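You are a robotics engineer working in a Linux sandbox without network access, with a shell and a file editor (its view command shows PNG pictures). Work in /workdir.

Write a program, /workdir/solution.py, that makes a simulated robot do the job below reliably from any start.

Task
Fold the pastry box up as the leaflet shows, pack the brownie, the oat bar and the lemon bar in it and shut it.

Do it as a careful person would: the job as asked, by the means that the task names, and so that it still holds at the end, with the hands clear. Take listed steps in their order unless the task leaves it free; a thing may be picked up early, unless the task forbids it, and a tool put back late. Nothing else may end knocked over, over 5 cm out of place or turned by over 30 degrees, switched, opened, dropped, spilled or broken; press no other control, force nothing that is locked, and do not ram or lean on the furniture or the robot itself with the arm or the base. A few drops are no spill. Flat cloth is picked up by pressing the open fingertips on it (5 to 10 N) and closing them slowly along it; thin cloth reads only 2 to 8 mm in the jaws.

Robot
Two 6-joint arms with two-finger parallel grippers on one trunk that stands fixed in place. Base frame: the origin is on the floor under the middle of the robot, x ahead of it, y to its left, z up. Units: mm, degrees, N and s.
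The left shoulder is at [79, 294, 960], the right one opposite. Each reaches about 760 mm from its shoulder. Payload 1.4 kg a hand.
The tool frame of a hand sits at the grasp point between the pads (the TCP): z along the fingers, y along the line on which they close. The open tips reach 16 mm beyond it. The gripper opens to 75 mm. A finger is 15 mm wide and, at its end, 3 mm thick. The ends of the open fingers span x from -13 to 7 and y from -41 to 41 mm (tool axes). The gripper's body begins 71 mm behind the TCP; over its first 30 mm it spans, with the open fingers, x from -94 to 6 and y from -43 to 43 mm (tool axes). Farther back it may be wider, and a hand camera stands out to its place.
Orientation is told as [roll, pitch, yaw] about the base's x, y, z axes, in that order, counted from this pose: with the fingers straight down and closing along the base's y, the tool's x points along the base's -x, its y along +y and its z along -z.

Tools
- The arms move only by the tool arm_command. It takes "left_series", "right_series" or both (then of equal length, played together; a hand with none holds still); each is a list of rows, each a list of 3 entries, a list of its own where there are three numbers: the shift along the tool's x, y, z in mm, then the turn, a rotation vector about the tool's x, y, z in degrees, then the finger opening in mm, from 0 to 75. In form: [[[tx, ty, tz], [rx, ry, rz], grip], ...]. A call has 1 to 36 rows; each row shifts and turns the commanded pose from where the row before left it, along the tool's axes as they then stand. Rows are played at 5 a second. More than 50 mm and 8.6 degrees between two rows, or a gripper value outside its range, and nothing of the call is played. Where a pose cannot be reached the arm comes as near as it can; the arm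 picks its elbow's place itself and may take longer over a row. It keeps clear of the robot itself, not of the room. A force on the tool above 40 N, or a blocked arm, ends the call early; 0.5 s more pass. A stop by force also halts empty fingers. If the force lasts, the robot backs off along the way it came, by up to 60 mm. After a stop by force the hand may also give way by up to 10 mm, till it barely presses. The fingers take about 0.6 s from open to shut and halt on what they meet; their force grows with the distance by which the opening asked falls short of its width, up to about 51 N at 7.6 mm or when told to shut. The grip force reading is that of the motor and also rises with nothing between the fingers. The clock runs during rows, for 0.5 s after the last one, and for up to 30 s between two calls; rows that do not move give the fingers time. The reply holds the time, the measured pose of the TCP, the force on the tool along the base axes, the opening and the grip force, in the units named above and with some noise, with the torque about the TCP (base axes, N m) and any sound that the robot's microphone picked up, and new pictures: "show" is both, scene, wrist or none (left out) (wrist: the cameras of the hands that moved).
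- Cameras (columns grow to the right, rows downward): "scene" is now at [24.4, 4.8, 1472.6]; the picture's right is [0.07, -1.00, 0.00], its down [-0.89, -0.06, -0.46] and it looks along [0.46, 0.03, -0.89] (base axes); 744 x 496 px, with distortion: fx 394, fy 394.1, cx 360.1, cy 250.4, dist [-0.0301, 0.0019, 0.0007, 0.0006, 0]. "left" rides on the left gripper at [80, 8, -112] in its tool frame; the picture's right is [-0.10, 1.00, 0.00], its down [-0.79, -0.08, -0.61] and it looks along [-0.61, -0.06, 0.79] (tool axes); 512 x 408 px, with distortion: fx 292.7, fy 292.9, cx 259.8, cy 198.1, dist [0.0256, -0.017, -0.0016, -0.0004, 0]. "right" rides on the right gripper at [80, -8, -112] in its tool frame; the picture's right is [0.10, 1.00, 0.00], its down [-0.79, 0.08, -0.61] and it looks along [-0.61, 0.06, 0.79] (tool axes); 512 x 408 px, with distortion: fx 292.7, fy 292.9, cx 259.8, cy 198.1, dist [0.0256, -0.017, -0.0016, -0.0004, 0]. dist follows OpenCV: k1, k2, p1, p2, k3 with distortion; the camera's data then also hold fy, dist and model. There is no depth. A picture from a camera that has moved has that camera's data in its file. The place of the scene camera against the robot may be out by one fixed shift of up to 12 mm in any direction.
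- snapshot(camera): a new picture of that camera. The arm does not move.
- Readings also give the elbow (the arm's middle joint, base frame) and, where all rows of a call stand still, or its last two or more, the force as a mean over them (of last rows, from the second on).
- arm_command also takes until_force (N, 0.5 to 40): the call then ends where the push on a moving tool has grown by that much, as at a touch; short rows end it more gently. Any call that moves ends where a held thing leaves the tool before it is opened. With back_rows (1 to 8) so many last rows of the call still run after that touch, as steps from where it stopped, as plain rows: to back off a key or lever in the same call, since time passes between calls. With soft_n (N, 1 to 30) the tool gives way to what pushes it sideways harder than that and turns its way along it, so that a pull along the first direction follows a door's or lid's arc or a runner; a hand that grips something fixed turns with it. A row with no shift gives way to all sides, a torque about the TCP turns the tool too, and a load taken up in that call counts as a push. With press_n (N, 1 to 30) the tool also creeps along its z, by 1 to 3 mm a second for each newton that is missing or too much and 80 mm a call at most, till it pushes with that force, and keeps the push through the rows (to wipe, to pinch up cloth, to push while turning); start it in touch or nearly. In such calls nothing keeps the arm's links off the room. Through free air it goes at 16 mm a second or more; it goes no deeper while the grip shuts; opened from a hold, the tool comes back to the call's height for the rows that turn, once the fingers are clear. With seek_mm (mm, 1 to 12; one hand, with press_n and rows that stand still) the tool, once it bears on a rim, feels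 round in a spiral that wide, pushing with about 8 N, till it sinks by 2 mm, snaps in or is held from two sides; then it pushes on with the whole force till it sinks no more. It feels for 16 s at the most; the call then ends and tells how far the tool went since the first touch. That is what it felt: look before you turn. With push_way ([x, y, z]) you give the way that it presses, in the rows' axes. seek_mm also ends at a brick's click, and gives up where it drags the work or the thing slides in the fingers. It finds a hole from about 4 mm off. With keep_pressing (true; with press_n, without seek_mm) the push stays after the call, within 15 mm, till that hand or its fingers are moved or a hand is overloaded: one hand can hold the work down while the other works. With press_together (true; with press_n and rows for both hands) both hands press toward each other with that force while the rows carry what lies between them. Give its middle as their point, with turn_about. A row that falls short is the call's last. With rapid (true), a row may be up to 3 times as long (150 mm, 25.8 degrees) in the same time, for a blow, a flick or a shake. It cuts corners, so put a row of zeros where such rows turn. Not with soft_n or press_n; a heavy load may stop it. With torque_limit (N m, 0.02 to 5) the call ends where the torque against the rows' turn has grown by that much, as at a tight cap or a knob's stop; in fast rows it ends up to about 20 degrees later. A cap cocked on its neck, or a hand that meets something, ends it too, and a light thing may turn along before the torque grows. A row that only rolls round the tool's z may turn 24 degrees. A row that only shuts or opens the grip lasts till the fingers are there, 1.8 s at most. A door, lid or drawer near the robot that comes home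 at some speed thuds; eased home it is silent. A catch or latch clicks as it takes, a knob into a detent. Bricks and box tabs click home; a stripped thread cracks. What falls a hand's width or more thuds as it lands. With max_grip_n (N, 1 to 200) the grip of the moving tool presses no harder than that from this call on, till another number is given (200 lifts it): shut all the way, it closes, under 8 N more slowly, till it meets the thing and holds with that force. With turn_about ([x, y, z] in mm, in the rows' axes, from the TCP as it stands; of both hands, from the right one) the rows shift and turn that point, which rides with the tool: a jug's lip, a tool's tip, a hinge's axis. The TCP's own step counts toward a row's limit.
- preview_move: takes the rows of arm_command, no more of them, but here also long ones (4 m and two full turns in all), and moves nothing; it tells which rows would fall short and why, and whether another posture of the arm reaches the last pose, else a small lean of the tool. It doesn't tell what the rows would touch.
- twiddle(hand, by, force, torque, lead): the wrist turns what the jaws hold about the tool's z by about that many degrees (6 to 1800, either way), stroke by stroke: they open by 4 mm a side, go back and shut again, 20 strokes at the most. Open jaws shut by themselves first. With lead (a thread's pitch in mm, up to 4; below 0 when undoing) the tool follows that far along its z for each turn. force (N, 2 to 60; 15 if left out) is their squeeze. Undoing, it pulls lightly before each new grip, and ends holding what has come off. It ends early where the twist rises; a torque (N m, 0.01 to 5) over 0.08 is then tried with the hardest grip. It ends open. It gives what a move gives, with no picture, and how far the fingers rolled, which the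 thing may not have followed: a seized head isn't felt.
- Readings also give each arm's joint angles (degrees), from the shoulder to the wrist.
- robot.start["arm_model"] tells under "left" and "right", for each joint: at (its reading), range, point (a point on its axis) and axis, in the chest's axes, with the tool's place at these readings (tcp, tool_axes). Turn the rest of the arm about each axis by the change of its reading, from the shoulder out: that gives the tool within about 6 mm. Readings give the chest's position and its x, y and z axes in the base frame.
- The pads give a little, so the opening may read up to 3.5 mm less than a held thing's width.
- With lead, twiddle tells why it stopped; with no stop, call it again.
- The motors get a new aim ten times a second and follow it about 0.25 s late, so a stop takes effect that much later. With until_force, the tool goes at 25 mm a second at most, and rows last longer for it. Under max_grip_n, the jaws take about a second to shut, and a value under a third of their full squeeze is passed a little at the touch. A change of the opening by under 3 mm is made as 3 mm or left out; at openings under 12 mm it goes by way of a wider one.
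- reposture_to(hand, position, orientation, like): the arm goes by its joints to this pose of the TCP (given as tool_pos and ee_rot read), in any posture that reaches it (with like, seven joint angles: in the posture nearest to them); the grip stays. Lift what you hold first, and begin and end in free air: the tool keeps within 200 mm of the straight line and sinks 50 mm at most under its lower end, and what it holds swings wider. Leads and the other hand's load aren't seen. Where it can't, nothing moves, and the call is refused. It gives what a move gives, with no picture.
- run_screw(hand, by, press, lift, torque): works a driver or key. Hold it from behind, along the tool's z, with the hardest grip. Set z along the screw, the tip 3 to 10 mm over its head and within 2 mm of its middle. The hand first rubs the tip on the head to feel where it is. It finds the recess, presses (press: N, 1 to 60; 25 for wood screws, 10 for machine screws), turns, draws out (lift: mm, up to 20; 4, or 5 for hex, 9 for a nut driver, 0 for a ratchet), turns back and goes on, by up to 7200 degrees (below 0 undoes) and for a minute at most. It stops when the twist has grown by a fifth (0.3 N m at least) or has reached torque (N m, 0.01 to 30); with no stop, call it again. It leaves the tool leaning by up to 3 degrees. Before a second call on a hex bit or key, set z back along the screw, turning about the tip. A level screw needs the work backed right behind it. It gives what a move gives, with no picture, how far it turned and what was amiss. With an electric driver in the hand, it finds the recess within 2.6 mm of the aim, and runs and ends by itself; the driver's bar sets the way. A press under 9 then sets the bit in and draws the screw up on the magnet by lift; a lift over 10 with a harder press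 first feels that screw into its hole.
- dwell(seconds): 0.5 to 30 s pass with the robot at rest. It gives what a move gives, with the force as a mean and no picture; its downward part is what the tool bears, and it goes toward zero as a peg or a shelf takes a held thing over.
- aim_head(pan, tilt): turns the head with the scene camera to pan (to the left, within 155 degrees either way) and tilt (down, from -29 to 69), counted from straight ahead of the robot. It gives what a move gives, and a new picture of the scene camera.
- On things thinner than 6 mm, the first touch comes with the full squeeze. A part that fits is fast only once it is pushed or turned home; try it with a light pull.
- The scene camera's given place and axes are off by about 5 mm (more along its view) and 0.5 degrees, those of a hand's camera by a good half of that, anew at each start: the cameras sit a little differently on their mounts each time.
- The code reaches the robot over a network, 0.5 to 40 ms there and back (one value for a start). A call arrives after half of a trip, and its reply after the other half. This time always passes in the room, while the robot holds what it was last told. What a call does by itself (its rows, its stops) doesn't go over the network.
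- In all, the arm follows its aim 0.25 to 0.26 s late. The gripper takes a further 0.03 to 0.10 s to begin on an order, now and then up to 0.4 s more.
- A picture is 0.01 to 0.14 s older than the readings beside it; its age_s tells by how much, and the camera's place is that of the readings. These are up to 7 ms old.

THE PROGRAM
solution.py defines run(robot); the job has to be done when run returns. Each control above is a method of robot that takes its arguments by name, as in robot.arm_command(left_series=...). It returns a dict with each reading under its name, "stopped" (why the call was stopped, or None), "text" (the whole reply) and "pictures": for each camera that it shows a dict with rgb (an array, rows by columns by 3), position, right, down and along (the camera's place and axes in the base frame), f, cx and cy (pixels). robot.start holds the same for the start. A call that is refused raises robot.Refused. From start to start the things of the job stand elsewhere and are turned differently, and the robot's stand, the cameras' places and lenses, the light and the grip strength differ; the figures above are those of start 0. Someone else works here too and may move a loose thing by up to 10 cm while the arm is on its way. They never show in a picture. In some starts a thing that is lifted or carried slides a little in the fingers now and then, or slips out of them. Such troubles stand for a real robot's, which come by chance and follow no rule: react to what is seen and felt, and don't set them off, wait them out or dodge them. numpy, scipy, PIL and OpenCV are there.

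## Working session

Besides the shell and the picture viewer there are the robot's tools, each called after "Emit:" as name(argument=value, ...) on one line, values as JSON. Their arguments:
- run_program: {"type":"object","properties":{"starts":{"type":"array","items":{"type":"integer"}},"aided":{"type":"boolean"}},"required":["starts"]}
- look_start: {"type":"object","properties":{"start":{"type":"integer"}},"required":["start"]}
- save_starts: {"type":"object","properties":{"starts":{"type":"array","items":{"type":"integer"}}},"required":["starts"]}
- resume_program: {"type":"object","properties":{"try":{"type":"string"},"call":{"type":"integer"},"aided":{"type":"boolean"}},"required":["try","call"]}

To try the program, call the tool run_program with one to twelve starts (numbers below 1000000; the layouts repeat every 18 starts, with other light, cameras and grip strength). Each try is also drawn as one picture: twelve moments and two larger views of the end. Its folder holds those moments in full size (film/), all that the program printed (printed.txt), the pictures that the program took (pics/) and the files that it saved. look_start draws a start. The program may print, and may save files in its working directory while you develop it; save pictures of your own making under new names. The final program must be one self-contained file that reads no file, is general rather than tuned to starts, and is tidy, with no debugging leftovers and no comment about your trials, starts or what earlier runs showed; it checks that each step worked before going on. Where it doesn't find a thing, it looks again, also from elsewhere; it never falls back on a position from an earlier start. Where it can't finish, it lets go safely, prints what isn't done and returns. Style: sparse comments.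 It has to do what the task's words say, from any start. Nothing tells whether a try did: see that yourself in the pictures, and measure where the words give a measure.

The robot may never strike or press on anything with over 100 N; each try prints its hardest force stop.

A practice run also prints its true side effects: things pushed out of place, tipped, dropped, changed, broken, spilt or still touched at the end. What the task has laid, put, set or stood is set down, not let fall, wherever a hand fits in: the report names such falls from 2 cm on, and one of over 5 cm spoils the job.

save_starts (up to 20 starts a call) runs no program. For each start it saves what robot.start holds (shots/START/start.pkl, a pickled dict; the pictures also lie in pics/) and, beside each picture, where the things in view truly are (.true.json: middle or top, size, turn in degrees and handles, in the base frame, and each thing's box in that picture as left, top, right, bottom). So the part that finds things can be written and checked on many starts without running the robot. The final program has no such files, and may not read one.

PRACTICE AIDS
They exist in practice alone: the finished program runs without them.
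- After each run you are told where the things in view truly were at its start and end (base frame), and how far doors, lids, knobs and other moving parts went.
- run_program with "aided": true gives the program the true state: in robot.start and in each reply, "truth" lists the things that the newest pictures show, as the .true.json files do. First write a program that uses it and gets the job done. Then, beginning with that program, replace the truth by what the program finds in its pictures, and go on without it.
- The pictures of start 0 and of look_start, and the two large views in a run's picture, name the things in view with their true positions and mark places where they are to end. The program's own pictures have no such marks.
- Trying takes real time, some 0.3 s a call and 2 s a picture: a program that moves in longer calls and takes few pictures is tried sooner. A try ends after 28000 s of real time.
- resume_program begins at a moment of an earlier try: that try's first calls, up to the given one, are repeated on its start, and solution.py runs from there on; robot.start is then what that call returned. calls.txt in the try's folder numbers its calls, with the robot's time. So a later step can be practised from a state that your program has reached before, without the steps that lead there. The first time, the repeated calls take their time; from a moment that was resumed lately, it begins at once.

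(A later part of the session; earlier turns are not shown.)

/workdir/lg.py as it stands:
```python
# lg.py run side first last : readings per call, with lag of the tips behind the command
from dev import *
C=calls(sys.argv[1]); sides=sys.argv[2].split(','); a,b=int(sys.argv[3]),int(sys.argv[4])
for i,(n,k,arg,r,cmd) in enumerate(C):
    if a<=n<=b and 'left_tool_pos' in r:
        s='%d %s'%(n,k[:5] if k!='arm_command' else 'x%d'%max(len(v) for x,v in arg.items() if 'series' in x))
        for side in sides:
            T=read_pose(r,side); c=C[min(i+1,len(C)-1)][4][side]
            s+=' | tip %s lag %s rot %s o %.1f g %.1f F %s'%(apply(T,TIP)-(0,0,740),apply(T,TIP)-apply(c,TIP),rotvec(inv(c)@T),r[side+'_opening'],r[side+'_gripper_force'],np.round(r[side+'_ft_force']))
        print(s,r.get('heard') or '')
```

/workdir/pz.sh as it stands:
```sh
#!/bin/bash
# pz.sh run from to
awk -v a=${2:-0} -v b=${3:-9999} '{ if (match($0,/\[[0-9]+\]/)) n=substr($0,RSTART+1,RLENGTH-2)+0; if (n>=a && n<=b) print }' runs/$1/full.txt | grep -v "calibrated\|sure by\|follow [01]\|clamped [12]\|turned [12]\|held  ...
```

```bash
cd /workdir; cat src/i_plan.py
```

```text
# ---------------------------------------------------------------- choosing how and where to work

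def jaws(inner, lean, opening, flip, skew=0):
    """In a crease's frame: a hand across it with the inner fingertip at inner, leaning in over the base."""
    return frame(inner) @ turn(X, lean) @ move(0, opening / 2, 0) @ attitude(90 + 90 * flip) @ turn(Y, skew) @ frame(-TIP)


def inner_tip(opening, flip):
    return TIP + vec(0, flip * (opening / 2 + 1.5), 0)


def by_faces(x, y, way, flip, skew=0):
    """In a panel's frame: a hand that holds it by its faces, the fingers pointing that way."""
    return move(x, y, 0) @ turn(Z, way) @ turn(Y, 90) @ turn(Z, 90 * flip) @ turn(Y, skew) @ frame(-TIP)


def ramp(force, rows, more=0):
    return np.minimum(np.arange(1, rows + more + 1) / rows, 1)[:, None] * force


FRONT = turn(Z, 180)
SLANTS = np.array([(0, 0), (0, 50), (0, -50), (15, 0), (15, 45), (15, -45), (30, 0), (42, 0)], float)


def finger_on(side, P, slant):
    """Shut fingers with their toe on P; slant holds their pitch and how far the hand is swung off the arm's line."""
    return tip_at(P, heading(side, P) + slant[..., 1], slant[..., 0], point=TOE)


class Step:
    """Something that one hand does to the box, while a helper may hold it.

    Each option has a cost and a few telling poses in the box frame; shape gives the box's angles at these.
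    Doing it gives the angles that have to be looked at afterwards; guesses are other ways in which it may have come out.
    """
    helper, bearing, guesses = None, vec(0, 0, 0), ()

    def sketch(self, options, cost, poses, openings, shape, touch):
        self.options, self.cost, self.poses, self.openings = options, np.ravel(cost), poses, np.array(openings, float)
        self.shape, self.touch = shape, touch

    def review(self, angles):
        """Whether the angles that were seen afterwards will do; marks what was in the way as not yet folded."""
        return True

    def swept(self):
        """Points that the raised card passes through."""
        size = self.poses.shape[:2]
        P = np.vstack([surface({name: np.broadcast_to(angle, size)[i, k] for name, angle in self.shape.items()}, 36)
                       for i in (0, -1) for k in range(size[1])])
        return np.unique(P[P[:, 2] > 15].round(), axis=0)


class Finger:
    """A helper that holds the box down with a fingertip on one of the spots; a late one hovers until it is told to press."""
    opening, touch, option = 0, (), None

    def __init__(self, angles, x, y, late=False):
        self.shape, self.spots, self.late = dict(angles), bare(angles, lattice(x, y, CARD)), late
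        self.cost = (norm(self.spots - self.spots[0])[:, None] / 40 + SLANTS[:, 0] / 15).ravel()

    def poses(self, side, boxes):
        return back_off(finger_on(side, apply(boxes, self.spots)[:, :, None], SLANTS).reshape(len(boxes), -1, 1, 4, 4), (25, 0))

    def take(self, job, side, option):
        self.option = option
        if self.late:
            job.fly(side, self.poses(side, job.box[None])[0, option, 0], 0)
        else:
            self.press(job, side)

    def press(self, job, side):
        job.press(side, self.poses(side, job.box[None])[0, self.option, 1], 18)
        job.follow()

    def leave(self, job, side):
        job.go(side, up(vec(2, 8)) @ job.pose(side))
        job.withdraw(side, 22)


class WallGrip:
    """A helper that holds the locked tray by its front wall."""
    opening, touch = 16, ('front', 'top', 'inner', 'near front ear', 'far front ear')
    options = combinations((0, 35, -35), (1, -1), (0, 15, -15, 30, -30))
    cost = abs(options[:, 0]) / 15 + abs(options[:, 2]) / 6

    def __init__(self, shape):
        along, flip, skew = self.options.T
        self.shape, self.grips = shape, FRONT @ jaws(vec(along, 88.7, 28), 0, 9.5, flip, skew)

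    def poses(self, side, boxes):
        return boxes[:, None, None] @ tipped(self.shape.get('tilt', 0)) @ self.grips[:, None]

    def hover(self, boxes):
        return boxes[..., None, :, :] @ back_off(self.grips, 45)

    def take(self, job, side, option):
        T = job.box @ self.grips[option]
        job.approach(side, T, 30, 45)
        job.go(side, T, [0] * 4, max_grip_n=200)
        job.busy[side] = join(T)
        job.note('wall', job.opening(side))
        if not 6 < job.opening(side) < 13:
            raise Failed('missed the front wall')

    def leave(self, job, side):
        job.set_grip(side, 26)
        job.withdraw(side, 45)
        job.angles = {**job.angles, 'grips': job.angles['grips'] + 1}


class Planner(Carrier):
    """Picks hands, options and the box's place for the steps, and moves the box there."""
    doing = None

    def rate(self, step, boxes, breadth=1):
        """For each place of the box: the margin of the best choice, its cost, hand and option, and the helper's option."""
        each, choices, places = np.arange(len(boxes)), [], boxes[:, None, None]
        P = apply(boxes, step.swept)
        room = np.min([CHEST.distance(P).min(-1) - 4, self.room_gap(P, 0) - 8, self.inland(apply(boxes, step.bearing)) - 15], 0)
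        for side, costs in zip(SIDE, step.cost + self.whim((2, len(step.cost)))):
            margins = self.margin(side, places @ step.poses, step.openings, places, step.shape, step.touch).min(-1)
            margins = np.minimum(margins, room.clip(None, ROOMY)[:, None])
            for option in np.argsort(costs - margins - 50 * (margins > 0))[:, :breadth if step.helper else 1].T:
                margin, cost, hold = margins[each, option], costs[option], np.zeros(len(boxes), int)
                live = margin > 0
                if step.helper and live.any():
                    busy = self.hands[side].spheres(boxes[live, None] @ step.poses[option[live]], step.openings)
                    gap, hold[live] = self.rate_helper(OTHER[side], step.helper, boxes[live], busy)
                    margin[live], cost[live] = np.minimum(margin[live], gap), cost[live] + step.helper.cost[hold[live]]
                choices.append((margin, cost, np.full(len(boxes), side), option, hold))
        best = np.argmax([margin - cost + 50 * (margin > 0) for margin, cost, *_ in choices], 0)
        return [np.array(column)[best, each] for column in zip(*choices)]

    def rate_helper(self, side, helper, boxes, busy):
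        """For each box, the margin of the helper's best option while the other arm takes up the busy spheres, and that option."""
        T = helper.poses(side, boxes)
        margin = self.margin(side, T, helper.opening, boxes[:, None, None], helper.shape, helper.touch).min(-1)
        if isinstance(helper, WallGrip):
            margin = np.minimum(margin, self.arm_margin(side, helper.hover(boxes)) + 3)
        i, j = np.nonzero(margin > 0)
        S = self.hands[side].spheres(T[i, j], helper.opening)
        for k in range(busy.shape[1]):
            margin[i, j] = np.minimum(margin[i, j], arm_gap(S[:, min(k, S.shape[1] - 1)], busy[i, k]) - ARMS_APART)
        best = (np.minimum(margin, ROOMY) - helper.cost - self.whim(len(helper.cost)) + 50 * (margin > 0)).argmax(1)
        return margin[np.arange(len(boxes)), best], best

    def can(self, step, least=1):
        return self.rate(step, self.box[None], 3)[0][0] > least

    def box_margin(self, boxes):
        """How well the box keeps on the table and clear of the other things."""
        P = apply(boxes, surface(self.angles))
        inland = self.inland(apply(boxes, vec(0, (0, 80), 0))).min(-1)
        return np.min([self.room_gap(P, 0) - 8, self.cake_gap(P, 0) - 10, CHEST.distance(P).min(-1) - 12, inland - 35], 0)

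    @contextlib.contextmanager
    def without_cakes(self):
        cakes, self.cakes = self.cakes, {}
        try:
            yield cakes
        finally:
            self.cakes = cakes

    def best_place(self, steps, shun):
        """The place for the box that suits the first step and as many of the next as may be, far from the cakes to shun."""
        rng = np.random.default_rng(1 + self.setbacks)
        boxes = join(self.box, on_table(*rng.uniform((230, -200, -25), (560, 260, 85), (6000, 3)).T))
        with self.without_cakes() as cakes:
            least = np.minimum(self.box_margin(boxes) + 8, ROOMY)
            P = apply(boxes, surface(self.angles, 60))
            liking = rng.uniform(0, 4, len(boxes)) + 6 * (np.arange(len(boxes)) == 0)
            liking -= (apart(self.box, boxes) * vec(1, 4)[:, None]).sum(0) / 150
            liking -= sum(3 * (cake_block(name, T).distance(P).min(-1) < 30) for name, T in cakes.items())
            liking += sum(norm(origin(boxes) - origin(cakes[name])) / 5 for name in shun) - 99 * bool(shun) * (np.arange(len(boxes)) == 0)
            passed = 0
            for step in steps:
                order = np.argsort(-least - liking)[:(least > (8 if passed else 2)).sum()]
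                margins = np.zeros(0)
                while len(margins) < len(order) and (margins > 15).sum() < (40 if step.helper else 300):
                    margins = np.r_[margins, self.rate(step, boxes[order[len(margins):len(margins) + 60]])[0]]
                if not (margins > (8 if passed else 3)).any():
                    break
                order, passed = order[:len(margins)], passed + 1
                boxes, least, liking = boxes[order], np.minimum(least[order], margins), liking[order]
        self.note('place', passed, len(steps), least.max(), (least > 8).sum(), boxes[(least + liking).argmax()])
        if not passed:
            raise Failed(f'found no place to fold the {steps[0].name}')
        return boxes[(least + liking).argmax()]

    def box_way(self, goal):
        """Poses for the box on its way to the goal, 5 mm apart."""
        def travel(d):
            return norm(d * (1, 1, 4))

        start = vec(*origin(self.box)[:2], yaw_of(self.box))
        end = vec(*origin(goal)[:2], start[2] + wrap(yaw_of(goal) - start[2]))
        way, margins = self.find_way(start, end, lambda x: self.box_margin(on_table(*np.moveaxis(x, -1, 0))), travel, vec(40, 40, 10), least=-14)
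        return join(self.box, on_table(*self.paced(way, margins, travel, 5).T))

    def elbow_room(self, step, box):
        """Points that the arms come low over when they do a step with the box there."""
        with self.without_cakes():
            _, _, (side,), (option,), (hold,) = self.rate(step, box[None], 3)
        S = self.hands[side].spheres(box @ step.poses[option], step.openings)
        if step.helper:
            S = np.vstack([S, self.hands[OTHER[side]].spheres(step.helper.poses(OTHER[side], box[None])[0, hold], step.helper.opening)])
        rims = S[..., None, :] + RADII[:, None, None] * vec((1, -1, 0, 0), (0, 0, 1, -1), 0)
        return footprint(rims[S[..., 2] - RADII < TABLE + 40])

    def clear_way(self, goal, reserved, cramped):
        """Parks the cakes that lie on the box's way and, if it is cramped, at the reserved points."""
        def in_way(name):
            block = cake_block(name, self.cakes[name])
            gaps = block.distance(way * (1, 1, 0) + TABLE * Z).min(-1)
            return gaps[0] < 18 or gaps.min() < min(14, gaps[-1] - 3) or cramped and block.distance(reserved).min(initial=99) < 15

        with self.without_cakes():
            way = apply(self.box_way(goal)[::-4], surface(self.angles, 36))
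        for _ in range(8):
            name = next(filter(in_way, self.nearest_first()), None)
            if name is None:
                return
            if not self.park(name, np.vstack([reserved, footprint(way)])):
                raise Failed(f'cannot reach the {name}')

    def slide(self, goal):
        """Drags the blank toward the goal with a fingertip of each hand, as far as they reach."""
        boxes = self.box_way(goal)[:45]
        flat = bare(self.angles, lattice((-125, -60, 0, 60, 125), (-190, -125, -60, 0, 60, 125, 190, 250, 310), CARD))
        while len(boxes) > 1:
            rows = np.linspace(0, len(boxes) - 1, 6)
            keys, lagging = boxes[rows.astype(int)], boxes[(0.7 * rows).astype(int)]  # the fingertips slip a little
            picks = []
            for side in SIDE:
                hand, P = self.hands[side], np.swapaxes(apply(keys, flat), 0, 1)[:, None]
                T = finger_on(side, P, SLANTS[:, None])
                pushing = hand.leaning(T, 12 * unit(np.gradient(P, axis=2) + 1e-9) - 13 * Z, TOE)
                margins = [self.margin(side, T, 0, at, self.angles) for at in (keys, lagging)] + [self.inland(apply(T, TOE)) - 10]
                margin = np.minimum(np.min(margins + [self.arm_margin(side, pushing) + 4], 0).min(-1),
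                                    self.margin(side, back_off(T[:, :, 0], 25), 0, self.box, self.angles, tips=True) - 5)
                margin = margin.clip(None, 22) - SLANTS[:, 0] / 12
                spot = np.flatnonzero(margin.max(1) > 2)
                slant = margin[spot].argmax(1)
                picks.append((flat[spot], SLANTS[slant], margin[spot, slant], hand.spheres(T[spot, slant], 0)))
            (a, _, room_a, arm_a), (b, _, room_b, arm_b) = picks
            if len(a) and len(b):
                room = np.minimum(np.minimum(room_a[:, None], room_b), arm_gap(arm_a[:, None], arm_b).min(-1) - ARMS_APART)
                score = room + np.minimum(norm(a[:, None] - b), 300) / 15 - 100 * (room < 2) + self.whim(room.shape)
                if score.max() > 0:
                    break
            boxes = boxes[:len(boxes) * 2 // 3]
        else:
            raise Failed('found no hold to slide the box by')
        paths = {}
        for side, (spots, slants, _, _), i in zip(SIDE, picks, np.unravel_index(score.argmax(), score.shape)):
            paths[side] = finger_on(side, apply(boxes, spots[i]), slants[i])
        self.note('slide', len(boxes), boxes[-1], room.flat[score.argmax()])
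        for side in SIDE:
            self.stand_aside(side, avoid=self.hands[OTHER[side]].spheres(paths[OTHER[side]][:1], 0))
        for side in SIDE:
            self.press(side, paths[side][0], 13)
        self.make_sure('right')
        self.box = boxes[-1]
        self.rub(paths)
        for side in SIDE:
            self.withdraw(side, 30)
        self.observe({name: 4 for name in SIDES if self.angles.get(name, 0) > 60})

    def rub(self, paths):
        """Takes pressing fingertips along their paths, pushing on as hard as it takes for them to keep up."""
        ways = {side: unit(np.gradient(apply(path, TOE), axis=0) + 1e-9) for side, path in paths.items()}
        push, last = dict.fromkeys(SIDE, 6.0), len(paths['left']) - 1
        for rows in np.array_split(np.arange(last + 1), last // 6 + 1) + [[last] * 3] * 4:
            for side in SIDE:
                borne = self.reading[side + '_ft_force'][2]
                paths[side] = up(0.15 * (borne - np.clip(borne, 11, 19))) @ paths[side]
            self.play({side: self.hands[side].leaning(paths[side][rows], push[side] * ways[side][rows] - 13 * Z, TOE) for side in SIDE})
            lags = {side: (apply(paths[side][rows[-1]], TOE) - apply(self.pose(side), TOE)) @ ways[side][rows[-1]] for side in SIDE}
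            push = {side: np.clip(push[side] + 0.22 * lags[side], 0, 14) for side in SIDE}
            if rows[-1] == last and max(lags.values()) < 2.5 or max(lags.values()) > 40:
                break
        self.note('rubbed', push, lags)
        ends = {side: move(*(apply(self.pose(side), TOE) - apply(path[rows[-1]], TOE))[:2] * (lags[side] > 8), 0) @ path[rows[-1]]
                for side, path in paths.items()}
        self.play({side: join(self.hands[side].leaning(T, -4 * Z, TOE), up(vec(0, 6)) @ T) for side, T in ends.items()})

    def drag(self, goal):
        """Drags the locked tray toward the goal by its front wall, as far as one hand reaches."""
        boxes, grip, best = self.box_way(goal), WallGrip(self.angles), []
        for side in SIDE:
            margin = self.margin(side, grip.poses(side, boxes)[:, :, 0], 16, boxes[:, None], self.angles, grip.touch)
            least = np.minimum(np.minimum.accumulate(margin), self.arm_margin(side, grip.hover(self.box)) + 3)
            count = (least > 3).sum(0)
            score = 5 * count + np.minimum(least[count - 1, np.arange(len(count))], 15) - grip.cost
            best.append((score.max(), side, score.argmax(), count[score.argmax()]))
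        _, side, option, count = max(best)
        if count < 2:
            raise Failed('found no hold to drag the box by')
        path = boxes[:count] @ grip.grips[option]
        self.note('drag', side, count, len(boxes), boxes[count - 1])
        self.stand_aside(OTHER[side], avoid=self.hands[side].spheres(path[::4], 16))
        grip.take(self, side, option)
        self.box, self.busy[side] = boxes[count - 1], None
        self.go(side, join(path, path[-1]))
        grip.leave(self, side)
        self.observe()

    def approach(self, side, T, opening, distance=30, check=True):
        """Flies a hand to a place behind T, makes sure that the box is still there, and goes in along the fingers."""
        self.fly(side, back_off(T, distance), opening)
        if check:
            self.make_sure(side)
            self.take_aim(side)
        self.busy[side] = None
        self.go(side, back_off(T, [d for d in (70, 55, 42, 30, 20, 13, 8, 4, 1.5, 0) if d < distance]))

    def press(self, side, T, force):
        self.approach(side, T, 0, 25, check=False)
        self.go(side, T, force=ramp(-force * Z, 5, 1), point=TOE)
        if apply(self.pose(side), TOE)[2] > apply(T, TOE)[2] + 7:
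            raise Failed('the fingertip met something on its way down')

    def place_for(self, steps, shun=()):
        """Moves the box until the first step can be done, and as many of the next as may be."""
        goal, before = self.best_place(steps, shun), np.inf
        for _ in range(8):
            distance, angle = apart(self.box, goal)
            stuck, before = distance + 4 * angle > before - 4, distance + 4 * angle
            there = distance < 20 and angle < 6 or stuck
            if there and self.calibrated_at is not None and max(apart(self.box, self.calibrated_at) * vec(1, 3)) > 80:
                self.calibrated_at = None
                with contextlib.suppress(Failed):
                    self.calibrate(5, 0)
            if there and self.can(steps[0]):
                return
            with self.without_cakes():
                cramped = there and self.can(steps[0])
            if cramped:
                goal, before = self.box, np.inf
            elif stuck:
                break
            self.clear_way(goal, self.elbow_room(steps[0], goal), cramped)
            if not cramped:
                (self.drag if locked(self.angles) else self.slide)(goal)
        raise Failed('could not move the box into reach')

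    def perform(self, step):
        (margin,), _, (side,), (option,), (hold,) = self.rate(step, self.box[None], 3)
        self.note(type(step).__name__, step.name, side, step.options[option], margin)
        other, self.doing = OTHER[side], step
        if step.helper:
            self.stand_aside(side, avoid=self.hands[other].spheres(step.helper.poses(other, self.box[None])[0, hold], 0))
            step.helper.take(self, other, hold)
        else:
            self.stand_aside(other, avoid=self.hands[side].spheres(self.box @ step.poses[option], step.openings))
        loose = step.do(self, side, *step.options[option])
        views = [self.look(side)]
        if other in self.busy:
            step.helper.leave(self, other)
        self.observe(loose, views, step.guesses)
        self.doing = None
        if not step.review(self.angles):
            raise Failed(f'the {step.name} did not stay')
```

```bash
cd /workdir; python3 lg.py 111_start315 left,right 478 488 | cut -c1-250; ./pz.sh 111_start307 320 345; python3 lg.py 111_start307 left 326 335; ./pz.sh 111_start321 440 700 170
```

```text
478 x6 | tip [421.5 206.5   2.8] lag [ 8.7 -1.6  5.9] rot [-1.4 -1.1  0.5] o 0.0 g 40.3 F [ 0.  0. 14.] | tip [268.9 140.6   7.5] lag [0.8 0.4 1.5] rot [-0.1  0.  -0.1] o 0.0 g 41.6 F [-1. -0.  3.] 
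479 x6 | tip [421.6 206.5   2.7] lag [ 8.8 -1.6  5.8] rot [-1.4 -1.1  0.5] o 0.0 g 40.4 F [-0.  0. 12.] | tip [268.4 139.9   5.1] lag [ 5.7 -0.7 12.4] rot [ 1.1  0.9 -0.1] o 0.0 g 41.5 F [ 0.  3. 17.] 
481 x5 | tip [425.7 194.3   2.5] lag [-8.8 20.9  1.9] rot [-1.1  5.5 -0.9] o 0.0 g 40.4 F [-4.  7. 13.] | tip [273.8 128.2   3.9] lag [-3.2 25.9 10.1] rot [ 1.5 -5.4 -0.9] o 0.0 g 41.6 F [-4.  7. 19.] 
482 x5 | tip [441.1 160.    3.2] lag [-8.  15.2  1.2] rot [-0.3  4.  -1. ] o 0.0 g 40.6 F [-2.  4. 19.] | tip [286.8 104.3   3.1] lag [-1.3 27.7  8.6] rot [ 1.1 -5.8 -0.4] o 0.0 g 41.9 F [-4.  8. 19.] 
483 x5 | tip [451.3 137.    3.1] lag [-6.5 13.   2.3] rot [-0.5  2.8 -1.1] o 0.0 g 40.7 F [-3.  4. 10.] | tip [298.6  83.1   2.8] lag [-0.1 29.7  7.9] rot [ 1.3 -6.1 -0.5] o 0.0 g 41.4 F [-5.  7. 19.] 
484 x5 | tip [457.8 117.8   4.3] lag [0. 0. 0.] rot [0. 0. 0.] o 0.0 g 40.6 F [1. 0. 3.] | tip [306.3  70.5   5.6] lag [0. 0. 0.] rot [0. 0. 0.] o 0.3 g 1.8 F [0. 3. 6.] 
485 repos | tip [458.2 117.9   4.5] lag [0.3 0.1 0.2] rot [-0.1 -0.1  0. ] o 0.0 g 40.6 F [-0.  0.  1.] | tip [306.2  70.4   5.6] lag [-0.1 -0.1  0. ] rot [0. 0. 0.] o 0.3 g 0.9 F [0. 3. 6.] 
486 repos | tip [458.1 117.9   4.5] lag [0.2 0.1 0.2] rot [-0.1 -0.1 -0.1] o 0.0 g 40.4 F [0. 1. 2.] | tip [306.4  71.6   6.8] lag [0.1 1.1 1.2] rot [ 0.1 -0.1 -0.1] o 0.0 g 0.1 F [1. 1. 1.] 
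487 x1 | tip [458.1 117.9   4.5] lag [0.2 0.1 0.2] rot [-0.1 -0.1 -0.1] o 0.0 g 40.4 F [1. 1. 1.] | tip [306.5  71.7   7. ] lag [0.1 0.1 0.2] rot [ 0. -0. -0.] o 0.0 g 0.7 F [-2. -0.  0.] 
488 x4 | tip [458.1 117.9   4.5] lag [0.2 0.1 0.2] rot [-0.1 -0.1 -0.1] o 0.0 g 40.4 F [0. 1. 1.] | tip [306.4  71.7   6.9] lag [0.  0.1 0.1] rot [ 0. -0. -0.] o 0.0 g 0.2 F [-1.  0.  0.] 
[320] rubbed {left=6.0 right=6.3} {left=0.1 right=1.4}
[325] obs (379 -154 y15) 258/302 fside 89>87 (88)
[325] Fold nside left [ 60. 1. -36.] 12
 [331] stopped row 4 (left hand): the force on the tool passed its limit at 40 N 
[332] TROUBLE stopped in row 4 (left hand): the force on the tool passed its limit at 40 N 
[338] obs (380 -153 y16) 331/354 nside 33>29 (33)
[338] Fold nside left [ 60. 1. -36.] 14
326 x10 | tip [286.5 164.3 190.5] lag [-1.2 -1.  -0.8] rot [ 0.2  0.  -0. ] o 0.0 g 37.2 F [ 1. -1.  0.] 
327 x16 | tip [ 238.6 -113.9   55.7] lag [-3.2 -0.  -0.3] rot [ 0.2 -0.2 -0. ] o 58.5 g 0.1 F [ 1. -2. -1.] 
330 x8 | tip [ 240.2 -114.1    8. ] lag [-1.4  0.1  1.2] rot [ 0.2 -0.2 -0. ] o 58.5 g 0.0 F [-3.  6.  2.] 
331 x4 | tip [ 239.8 -112.5    6.5] lag [0. 0. 0.] rot [0. 0. 0.] o 58.5 g 0.1 F [-1.  4.  1.] 
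332 repos | tip [ 239.8 -112.7    7. ] lag [ 0.  -0.2  0.5] rot [-0.  -0.1  0.1] o 58.5 g 0.0 F [-0. -0.  1.] 
333 x1 | tip [ 239.9 -112.7    7. ] lag [ 0.1  0.  -0. ] rot [ 0.  0. -0.] o 58.5 g 0.0 F [-1.  1.  0.] 
334 x4 | tip [ 239.7 -112.7    7. ] lag [-0.1  0.  -0. ] rot [-0.1  0.  -0. ] o 74.6 g 0.1 F [ 1. -0.  0.] 
335 x6 | tip [ 239.9 -112.3   59.5] lag [ 0.4  0.4 -2.5] rot [ 0.   0.2 -0. ] o 74.6 g 0.1 F [-0.  0. -2.] 
[452] rubbed {left=5.7 right=12} {left=-2.3 right=1.8}
[458] obs (325 -175 y2.8) 275/417 fside 89>88 (89) nside 85>85 (88)
[458] Ear nback ear left [ -1. 0. 147. 0.] 12
[479] obs (325 -175 y2.8) 341/539 nback ear 86>86 (85) nside 86>86 (88)
[479] Lift front wall right [0. 1. 0.] 25
[486] squeezed 20
 [487] stopped row 1 (right hand): the force on the tool passed its limit at 52 N 
[488] TROUBLE stopped in row 1 (right hand): the force on the tool passed its limit at 52 N 
[493] obs (322 -160 y2.8) 244/394 front 0>1 (1) top 0>6 (1) inner 36>39 (42)
[493] Lift front wall right [0. 1. 0.] 25
[500] squeezed 16
 [501] stopped row 1 (right hand): the force on the tool passed its limit at 57 N 
[502] TROUBLE stopped in row 1 (right hand): the force on the tool passed its limit at 57 N 
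[507] obs (319 -142 y3.3) 260/390 front 1>3 (1) top 6>19 (1) inner 39>32 (46)
 off: {'top': '19/1', 'inner': '32/46'}
[507] Lift front wall right [0. 1. 0.] 25
[511] aim [-0.8 2.9] 26 [-0.8 2.9] 26
[514] squeezed 31
 [515] stopped row 2 (right hand): the force on the tool passed its limit at 50 N 
[516] TROUBLE stopped in row 2 (right hand): the force on the tool passed its limit at 50 N 
[523] obs (312 -138 y4.8) 258/387 front 3>-4 (1) top 19>29 (1) inner 32>30 (55)
 off: {'top': '29/1', 'inner': '30/55'}
[523] place 0 10 25 2451 (312 -138 y4.8)
[523] TROUBLE found no place to fold the inner
[524] obs (312 -138 y4.7) 263/387
 off: {'top': '29/1', 'inner': '30/55'}
[524] place 0 10 25 2434 (312 -138 y4.7)
[524] TROUBLE found no place to fold the inner
[525] obs (312 -138 y4.8) 263/387
 off: {'top': '29/1', 'inner': '30/55'}
[525] place 0 10 25 2437 (312 -138 y4.8)
[525] TROUBLE found no place to fold the inner
[526] obs (312 -138 y4.8) 267/387
 off: {'top': '29/1', 'inner': '30/55'}
[526] place 0 10 25 2413 (312 -138 y4.8)
[526] TROUBLE found no place to fold the inner
[527] obs (312 -138 y4.8) 263/387
 off: {'top': '29/1', 'inner': '30/55'}
[527] place 0 10 25 2437 (312 -138 y4.8)
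[527] TROUBLE found no place to fold the inner
[528] obs (312 -138 y4.8) 262/387
 off: {'top': '29/1', 'inner': '30/55'}
[528] place 0 10 25 2401 (312 -138 y4.8)
[528] TROUBLE found no place to fold the inner
GAVE UP enough
final {'front': 1, 'top': 1, 'inner': 55, 'back': 0, 'lid': 0, 'flap': 0, 'nside': 88, 'nfront ear': 88, 'nback ear': 85, 'nwing': 0, 'fside': 88, 'ffront ear': 89, 'fbac
```

```bash
cd /workdir; cat src/j_tray.py
```

```text
# ---------------------------------------------------------------- folding the tray
# Card springs back: a crease keeps about 0.63 of what it was bent beyond its first 11 degrees.

def kept(angle):
    return max(0.63 * (angle - 11), 0)


def on_panel(along, angle, r, n=0):
    """In a crease's frame: the point r out on its panel and n over it."""
    return vec(along, r * cosd(angle) - n * sind(angle), r * sind(angle) + n * cosd(angle))


WIDTH = {'far side': 55.3, 'near side': 55.3, 'inner': 53.5}
SPAN = {'far side': 60, 'near side': 60, 'inner': 20}


class Pinch(Step):
    """Takes a lying panel between crease and edge and rolls it up as far as the grip lasts."""

    def __init__(self, angles, name):
        self.name, self.start, self.crease = name, angles.get(name, 0), hinge(angles, name)
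        self.after, self.root = {**angles, name: 36}, np.interp(self.start, (8, 18), (1, -2))
        self.above = 30 + 40 * sind(self.start)
        options = combinations(np.linspace(-SPAN[name], SPAN[name], 5), (1, -1), (40, 48, 58))
        along, flip, top = options.T[..., None]
        lean = top * (0, 0, 0.5, 1)
        self.sketch(options, abs(along) / 20 + (58 - top) / 2, back_off(self.pose(along, flip, lean, 62), (self.above, 0, 0, 0)), 62,
                    {**angles, name: self.start + lean}, with_children([name]))

    def pose(self, along, flip, lean, opening):
        return self.crease @ jaws(on_panel(along, lean, self.root, CARD / 2), lean - np.degrees(2.7 / opening), opening, flip)

    def do(self, job, side, along, flip, top):
        width, press = WIDTH[self.name] * cosd(self.start) - self.root, -22 * Z

        def pose(lean, opening=width):
            return job.box @ self.pose(along, flip, lean, opening)

        job.approach(side, pose(0, width + 7), width + 7, self.above)
        for attempt in range(2):
            job.go(side, pose(0, width + 7), force=ramp(press, 5, 2))
            job.go(side, pose(0, width + vec(4, 0, 0, 0, 0, 0)), width - 7, press, max_grip_n=14)
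            excess = job.opening(side) - width + 3
            if attempt or excess < 4.5:
                break
            job.note('too wide', excess)
            job.go(side, up(vec(0, 0, 0, 6, 8)) @ pose(0, width + 7), width + 7)  # the inner fingertip has come down short of the crease
            job.hands[side].shift(-min(excess, 8) * (job.box @ self.crease)[:3, 1])
            job.go(side, up(vec(8, 8, 4, 1.5)) @ pose(0, width + 7))
        if self.start > 8 and job.squeeze(side) < 8:
            job.go(side, pose(0, np.full(6, width - 4)), width - 16, press)
        if self.start + top < 61:  # it takes a second pinch, which starts best from a low panel
            top = max(min(top, 11 + (68 - top) / 0.63 - self.start), 8)
        lean, top, rate = 0, round(min(top, 78 - self.start)), 0.25 if self.start < 10 else 0.5
        while lean < top and job.squeeze(side) > 2.5:
            leans = np.arange(lean, min(top, lean + 4) + 0.01, rate)[1:] if lean else np.arange(1.0, 8)
            job.go(side, pose(leans), force=press, point=TIP + (inner_tip(width, flip) - TIP) * np.minimum(leans / 3, 1)[:, None])
            lean = leans[-1]
        held = job.squeeze(side) > 2.5
        yields = self.start > 20 and not held  # it is high enough to give way between the jaws
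        job.note('pinched', lean, held, job.opening(side))
        job.angles[self.name] = max(self.start, 33 * yields, kept(self.start + lean - (0 if held else 4)))
        if held:
            job.wait(4)
            leans = np.arange(lean, 0.45 * lean, -3)
            job.go(side, pose(leans), force=press, point=inner_tip(width, flip))
            lean = leans[-1]
        job.go(side, up(vec(0, 3, 3, 3, 3)) @ pose(lean), [job.hands[side].grip] * 2 + [width + 10])
        job.withdraw(side, 35)
        return {} if yields else {self.name: 2 if held else 4}


def squeeze_pose(crease, along, flip, opening, height=CARD / 2):
    return crease @ jaws(vec(along, -1.5, height), 0, opening, flip)


def squeeze_up(job, side, name, along, flip):
    """Shuts the jaws on a propped panel, which stands it upright between them."""
    crease = job.box @ hinge(job.angles, name)
    wide = min(71, WIDTH[name] * cosd(job.angles[name]) + 9)
    job.approach(side, squeeze_pose(crease, along, flip, wide), wide + 3, 30 + 35 * sind(job.angles[name]))
    job.go(side, squeeze_pose(crease, along, flip, wide), force=ramp(-18 * Z, 4), point=inner_tip(wide, flip))
    openings = np.r_[np.linspace(wide, 3, int(wide / 3.2) + 2), 3, 3]
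    press = -Z * np.interp(openings, (20, 35), (10, 18))[:, None]
    job.go(side, squeeze_pose(crease, along, flip, openings), openings, press, inner_tip(openings, flip), max_grip_n=30)
    job.note('squeezed', job.opening(side))
    if 7 < job.opening(side) < 39:
        job.set_grip(side, 0, 4, max_grip_n=200)
    if job.opening(side) > 9:
        job.angles[name] = 22
        raise Failed(f'the {name} did not stand up')
    job.angles[name] = kept(90)


def bend(job, side, path, name, force=None):
    """Clamps a panel, takes it along the path and holds it there: a crease needs some seconds to take its set."""
    job.go(side, path[0], [0] * 4, max_grip_n=200)
    job.note('clamped', job.opening(side))
    if not 0.8 < job.opening(side) < 7:
        raise Failed(f'missed the {name}')
    job.busy[side] = path
    job.go(side, path, force=force)
    job.wait(8)
    job.note('turned', job.opening(side))
    if job.opening(side) < 0.8:
        raise Failed(f'the {name} slipped out')


class Fold(Step):
    """Takes a propped side by its faces and bends it well past upright."""
    TOP = 152

    def __init__(self, angles, name):
        self.name, self.crease = name, hinge(angles, name)
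        self.after = {**angles, **dict.fromkeys(with_children([name]), -14), name: 85}  # the ears end up bent outward
        options = combinations(np.linspace(-60, 60, 5), (1, -1), (0, -12, 12, -24, 24, -36, 36))
        along, flip, skew = options.T[..., None]
        poses = join(back_off(squeeze_pose(self.crease, along, flip, vec(64, 64, 3)), (50, 0, 0)),
                     back_off(self.pose(along, flip, skew, vec(88, 120, self.TOP)), vec(54 / cosd(skew[:, 0]), 0, 0)))
        self.sketch(options, abs(along) / 20 + abs(skew) / 4, poses, (64, 64, 3, 30, 3, 3),
                    {**angles, name: vec(35, 35, 90, 88, 120, self.TOP)}, with_children([name]))

    def pose(self, along, flip, skew, angle):
        return self.crease @ turn(X, angle) @ by_faces(along, 15, -90, flip, skew)

    def do(self, job, side, along, flip, skew):
        def pose(angle):
            return up(np.interp(angle, (90, 130), (0, 4))) @ job.box @ self.pose(along, flip, skew, angle)

        squeeze_up(job, side, self.name, along, flip)
        job.wait(3)
        # The jaws would lift the blank if they slid up the loaded card, so they open for the higher grip.
        openings, heights = through([(3, 1.5), (48, 1.5), (48, 15), (6, 15)], (6, 3, 9))
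        job.go(side, squeeze_pose(job.box @ self.crease, along, flip, openings, heights), openings, max_grip_n=200)
        job.go(side, job.box @ self.pose(along, flip, skew * np.linspace(0, 1, 7), 90), 6)
        bend(job, side, pose(np.linspace(90, self.TOP, 16)), self.name)
        job.go(side, pose(np.linspace(self.TOP, 88, 12)))
        job.angles = self.after
        job.set_grip(side, 30)
        job.withdraw(side, 54 / cosd(skew))
        return {self.name: 2}


def outward(name):
    """Along a flap's crease, +1 or -1: toward an ear's top or a wing's front end."""
    return np.sign(PANELS[name].outline[:, 0].mean())


class Ear(Step):
    """Takes an ear by its faces from above and turns it in, in two strokes if the wrist can't do it in one."""

    def __init__(self, angles, name):
        self.name, self.before, self.side = name, dict(angles), PANELS[name].parent
        self.start, self.after = angles.get(name, 0), {**angles, name: 88}
        self.helper = Finger(angles, (0, -50, 50), (30, -20, 70, -65, 125, -125, 185, 240))
        options = combinations((1, -1), (0, 12, -12, 24, -24), (152, 147) if self.start > 20 else (152, 147, 110, 90, 70), (0, 14))
        options = options[(options[:, 0] == outward(name)) | (options[:, 1] < 20)]  # else the finger's back meets the side
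        flip, skew, top, lead = options.T[..., None]
        turned = self.start + lead + (top - self.start - lead) * (0, 0, 0.3, 0.65, 1)
        self.sketch(options, abs(skew) / 4 + (152 - top) / 4 + 6 * (top < 130) + lead / 3,
                    back_off(self.pose(flip, skew, self.folds(turned)), (30, 0, 0, 0, 0)), (34, 34, 3, 3, 3), self.folds(turned), [name, self.side])

    def folds(self, angle):
        """A loose side leans out meanwhile, so that the ear clears the base."""
        lean = self.before[self.side]
        return {**self.before, self.name: angle, self.side: np.interp(angle - self.start, (0, 20), (lean, lean if locked(self.before) else min(lean, 83)))}

    def pose(self, flip, skew, shape):
        s = outward(self.name)
        return unfold(shape)[self.name] @ by_faces(40.5 * s, 45, 90 + 90 * s, flip, skew)

    def do(self, job, side, flip, skew, top, lead):
        angles = np.linspace(self.start + lead, top, int((top - self.start) / 6) + 2)
        path = job.box @ self.pose(flip, skew, self.folds(angles))
        job.approach(side, path[0], 36)
        bend(job, side, path, self.name)
        reached = top - 15 * (job.opening(side) > 3.2)
        rest = {**self.before, self.name: max(kept(reached), self.start), self.side: np.clip(self.before[self.side] + 4, 88, 90)}
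        back = path[angles > kept(top) - 2][::-1]
        job.go(side, job.within_reach(side, join(back, line(back[-1], job.box @ self.pose(flip, skew, rest), 2, 2))))
        job.angles = {**rest, self.side: max(self.before[self.side], rest[self.side] - 3)}
        job.set_grip(side, 24)
        job.withdraw(side, 32)
        return {self.name: 2} if locked(rest) else {self.name: 2, self.side: 2}


class Lift(Step):
    """Takes the propped inner wall by its faces and raises the front wall with it."""
    name = 'front wall'

    def __init__(self, angles):
        self.helper, self.after = Finger(angles, (0, -45, 45), (50, 70, 25, 0), late=True), {**angles, 'front': 41, 'top': 0, 'inner': 32}
        options = combinations((0, 20, -20), (1, -1), (0, 14, -14, 28, -28))
        along, flip, skew = options.T[..., None]
        poses = join(back_off(squeeze_pose(hinge({}, 'inner'), along, flip, vec(60, 60)), (50, 0)),
                     back_off(self.pose(along, flip, skew, vec(0, 90, 45)), (0, 0, 35)))
        shape = {**angles, 'front': vec(0, 0, 0, 90, 45), 'top': vec(0, 0, 45, 0, 10), 'inner': vec(35, 35, 45, 0, 35)}
        self.sketch(options, abs(along) / 10 + abs(skew) / 4, poses, (60, 60, 3, 3, 40), shape, FRONT_PANELS)

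    def pose(self, along, flip, skew, angle, r=35):
        return unfold({'front': angle, 'top': (90 - angle) / 2, 'inner': (90 - angle) / 2})['inner'] @ by_faces(along, r, -90, flip, skew)

    def do(self, job, side, along, flip, skew):
        def pose(angle):
            return job.box @ self.pose(along, flip, skew, angle)

        squeeze_up(job, side, 'inner', along, flip)
        self.helper.press(job, OTHER[side])
        job.go(side, job.box @ self.pose(along, flip, skew * vec(0, 0, 0.2, 0.5, 0.8, 1), 0, vec(3, 8, 15, 22, 29, 35)), 6)
        angles = np.linspace(0, 90, 21)
        pull = 2.5 * vec(0, sind(angles), cosd(angles)) * np.minimum(angles / 20, 1)[:, None]
        bend(job, side, pose(angles), 'inner wall', pull @ job.box[:3, :3].T)
        job.go(side, pose(np.linspace(90, 45, 9)))
        job.angles = self.after
        job.set_grip(side, 40)
        job.withdraw(side, 35)
        return {'front': 8}


class Lock(Step):
    """Turns the inner wall over the ears with open jaws and presses its tabs home with the palm."""
    name, bearing = 'inner wall', vec(0, -93, 0)
    PALM = vec(-94, 0, -64)
    # The inner fingertip's distance from the base's middle and its height, then lean, opening, share of the skew and rows.
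    SWEEP = np.array([(190, 78, 0, 45, 0, 0), (100, 88, 0, 45, 0, 11), (80, 86, -12, 58, 0, 5), (66, 78, -25, 58, 0, 5),
                      (60, 66, -25, 48, 0, 5), (58, 56, -18, 43, 0, 5), (57, 49, -12.4, 42, 0, 5), (60, 38, -9, 38.5, 0.23, 7),
                      (66, 30, -3.6, 32, 0.64, 7), (72, 26, 0, 26, 1, 7)])

    def __init__(self, angles):
        self.helper = Finger(angles, (0, -45, 45), (50, 70, 25, 125))
        self.after = {**angles, **dict.fromkeys(FRONT_PANELS + SIDES, 90), 'grips': 3}
        options = combinations((45, 60, 72), (1, -1), (22, 18))
        along, flip, skew = options.T[..., None]
        shape = {**angles, 'front': vec(41, 41, 90, 90), 'top': vec(0, 0, 20, 80), 'inner': vec(32, 32, 60, 95)}
        self.sketch(options, (along - 45) / 8 + (22 - skew), self.pose(along, flip, skew, *self.SWEEP[[0, 0, 3, 9], :5].T),
                    (45, 45, 58, 26), shape, FRONT_PANELS)

    def pose(self, along, flip, skew, y, z, lean, opening, share):
        return FRONT @ jaws(vec(along * flip, y, z - 2.1 * (22 - skew) * share), lean, opening, flip, skew * share)

    def do(self, job, side, along, flip, skew):
        keys = through(self.SWEEP[:, :5], self.SWEEP[1:, 5].astype(int))
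        path = job.box @ self.pose(along, flip, skew, *keys)
        job.fly(side, path[0], 45)
        job.make_sure(side)
        job.take_aim(side)
        job.busy[side] = None
        job.go(side, path, keys[3], ramp(job.box[:3, :3] @ vec(0, 1.5, -2), 12, len(path) - 12))
        job.angles.update(front=51, top=31, inner=70)
        job.heard = ''

        def press(*keys):
            force, opening = through(keys, 8)
            width = np.maximum(opening, 9.5)
            job.go(side, job.box @ self.pose(along, flip, skew, 98.3 - width, 24, 0, width, 1), opening, -force[:, None] * Z, self.PALM)
            job.note('pressed', keys[-1], job.opening(side), job.heard)

        press((0, 26), (12, 26))
        self.helper.leave(job, OTHER[side])
        force, opening = 12, 26
        for attempt in range(7):
            try:
                press((force, opening), (20, opening / 2 + 3), (20, 6))
                force, opening = min(28 + attempt, 33), 19 if attempt % 3 == 0 else 14
                press((20, 6), (force, opening), (force, opening))
            except Stopped:
                force, opening = 5, job.opening(side)
            if job.heard.count('click') >= 2:
                job.angles = self.after
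                break
        press((force, opening), (0, opening), (0, 24 if locked(job.angles) else 45))
        job.leave_by(side, up(vec(5, 15, 30, 45, 58)) @ job.hands[side].aim)
        return {} if locked(job.angles) else {'front': 15}


class Seat(Step):
    """Presses the front wall's top home with a fingertip: its tabs creep out a little at each grip."""
    name, bearing = 'front wall', vec(0, -93, 0)

    def __init__(self, angles):
        self.after = {**angles, 'grips': 0}
        options = combinations((0, 30, -30), (90, -90, 55, -55, 125, -125), (0, 12, -12, 24, -24))
        along, yaw, lean = options.T[..., None]
        self.sketch(options, abs(along) / 15 + abs(abs(yaw) - 90) / 10 + abs(lean) / 4, back_off(self.pose(along, yaw, lean), (25, 0)),
                    (0, 0), dict(angles), FRONT_PANELS)

    def pose(self, along, yaw, lean):
        return move(along, -92, 58.5) @ turn(X, -6) @ attitude(yaw, 0, lean) @ frame(-TIP)

    def do(self, job, side, *option):
        T = job.box @ self.pose(*option)
        job.approach(side, T, 0, 25)
        job.go(side, T, force=ramp(-28 * Z, 8, 10))
        sunk, aimed = (origin(T)[2] - origin(pose)[2] for pose in (job.pose(side), job.hands[side].aim))
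        job.note('seated', sunk, aimed)
        job.go(side, T, force=ramp(-28 * Z, 5)[::-1] + 5 * Z)
        job.withdraw(side, 25)
        if sunk > 0.55 * aimed + 4:
            raise Failed('missed the top of the front wall')
        job.angles = self.after
        return {}
```

```bash
cd /workdir; ./pz.sh 111_start321 54 460 150 | grep -v "^\[[0-9]*\] \(close\|gripped\|rubbed\|carry\)"; python3 lg.py 111_start321 left,right 480 490 | cut -c1-250
```

```text
[65] pinched 27 True 50
[71] obs (372 -86 y8.5) 224/368 fside 10>10 (12)
[71] Pinch fside right [ 0. 1. 58.] 23
[91] pinched 58 True 49
[99] obs (372 -87 y8.4) 325/448 fside 36>36 (40)
[99] Fold fside right [0. 1. 0.] 25
[105] squeezed 4.6
[120] obs (372 -83 y8.9) 324/499 fside 85>89 (88)
[120] place 6 16 9.0 3 (360 63 y44)
[120] slide 43 (360 63 y44) 22
[140] obs (362 52 y40) 223/247 fside 89>89 (88)
[154] obs (362 52 y40) 224/248
[169] obs (362 52 y40) 245/268
[169] Pinch nside left [-60. 1. 58.] 14
[183] pinched 27 True 51
[191] obs (362 52 y40) 312/338 nside 10>11 (13)
[191] Pinch nside left [-60. 1. 58.] 14
[212] pinched 58 True 49
[220] obs (362 53 y40) 305/339 nside 37>37 (41)
[220] Fold nside left [-30. 1. -24.] 8.9
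[222] sure 1.4 0.0 10 14
[229] squeezed 3.8
[244] obs (361 57 y40) 402/447 nside 85>86 (88)
[244] Pinch inner right [10. 1. 58.] 13
[257] pinched 27 True 49
[263] obs (361 56 y40) 316/346 inner 10>10 (11)
[263] Pinch inner right [10. 1. 58.] 13
[283] pinched 58 True 48
[291] obs (362 55 y40) 353/387 inner 36>36 (37)
[291] Ear ffront ear left [ -1. -24. 70. 0.] 10
[310] obs (362 55 y40) 328/347 ffront ear 37>37 (37) fside 89>89 (89)
[310] Ear nfront ear right [ 1. 0. 152. 0.] 14
[318] aim [0.2 2.9] 40 [0.2 2.9] 40
[332] obs (362 56 y40) 420/450 nfront ear 89>89 (89) nside 87>87 (88)
[332] Ear fback ear left [ -1. 12. 147. 0.] 14
[351] obs (362 56 y40) 348/378 fback ear 86>86 (86) fside 89>89 (89)
[351] place 8 11 11 1 (412 -48 y28)
[351] slide 27 (412 -48 y28) 22
[369] obs (405 -39 y29) 349/370 fside 89>90 (89) nside 87>83 (88)
[369] Ear ffront ear right [ 1. -24. 152. 0.] 25
[387] obs (405 -39 y29) 376/406 ffront ear 89>89 (89) fside 90>90 (89)
[387] Ear nback ear left [ 1. 0. 90. 0.] 25
[409] obs (405 -39 y29) 411/469 nback ear 50>50 (50) nside 85>85 (88)
[409] place 10 10 10 1 (322 -178 y1.2)
[420] slide 41 (322 -178 y1.2) 22
[439] obs (341 -157 y7.4) 302/349 fside 90>89 (89) nside 85>85 (88)
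[439] slide 9 (322 -178 y1.2) 22
[458] obs (325 -175 y2.8) 275/417 fside 89>88 (89) nside 85>85 (88)
[458] Ear nback ear left [ -1. 0. 147. 0.] 12
480 x12 | tip [ 317.6 -106.3   36.2] lag [-3.   1.7  2.8] rot [0.1 0.  0.1] o 0.0 g 40.5 F [0. 1. 1.] | tip [ 350.2 -296.1  189.1] lag [2.8 2.  0.3] rot [-0.3 -0.   0.3] o 0.0 g 40.6 F [1. 0. 1.] 
481 x8 | tip [ 317.6 -106.2   36.1] lag [-3.   1.8  2.7] rot [0.1 0.  0.1] o 0.0 g 40.7 F [-0.  1.  0.] | tip [ 341.2 -354.6   53.9] lag [0.9 2.4 1.7] rot [-0.3  0.   0.3] o 54.7 g 0.1 F [ 0. -0.  0.] 
484 x8 | tip [ 317.6 -106.2   36. ] lag [-3.   1.8  2.6] rot [0.1 0.  0.1] o 0.0 g 41.0 F [0. 0. 1.] | tip [ 341.2 -354.1    1.9] lag [1.8 2.7 0.6] rot [-0.3 -0.2  0.2] o 54.7 g 0.1 F [ 0. -0.  3.] 
485 x4 | tip [ 317.6 -106.1   36. ] lag [-3.   1.9  2.6] rot [0.1 0.  0.1] o 0.0 g 40.9 F [-0.  0.  1.] | tip [ 340.5 -354.9    0.3] lag [-3.1  5.9  5.9] rot [-1.4  1.3  0.3] o 54.7 g 0.1 F [ 1. -2. 21.] 
486 x20 | tip [ 317.6 -106.1   35.9] lag [-3.   1.9  2.5] rot [0.1 0.  0.1] o 0.0 g 41.0 F [-1.  0.  1.] | tip [ 334.2 -345.6    9.1] lag [ -5.9 -13.7  11.8] rot [4.3 1.9 0.2] o 20.5 g 26.9 F [-5. -7. 35.] 
487 x4 | tip [ 317.5 -106.2   36.1] lag [0. 0. 0.] rot [0. 0. 0.] o 0.0 g 40.9 F [-0. -0. -1.] | tip [ 331.8 -339.1   14.2] lag [0. 0. 0.] rot [0. 0. 0.] o 6.1 g 2.1 F [-2.  1.  2.] 
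488 repos | tip [ 317.5 -106.1   36. ] lag [ 0.   0.1 -0.1] rot [0. 0. 0.] o 0.0 g 40.6 F [-0. -0.  0.] | tip [ 332.  -338.1   14.7] lag [0.2 1.  0.5] rot [-0.3  0.1 -0. ] o 2.3 g 51.2 F [1. 1. 1.] 
489 x1 | tip [ 317.5 -106.1   36. ] lag [ 0.   0.1 -0.1] rot [0. 0. 0.] o 0.0 g 40.3 F [-0.  1.  1.] | tip [ 331.8 -337.7   14.7] lag [-0.2  0.4  0. ] rot [-0.1  0.1 -0.1] o 2.3 g 50.4 F [-1. -0.  0.] 
490 x4 | tip [ 317.5 -106.1   36. ] lag [ 0.   0.1 -0.1] rot [0. 0. 0.] o 0.0 g 41.0 F [ 0. -0. -0.] | tip [ 331.8 -338.4   14.7] lag [-0.2 -0.3 -0. ] rot [-0.1 -0.   0. ] o 36.1 g 0.0 F [1. 0. 0.] 
```

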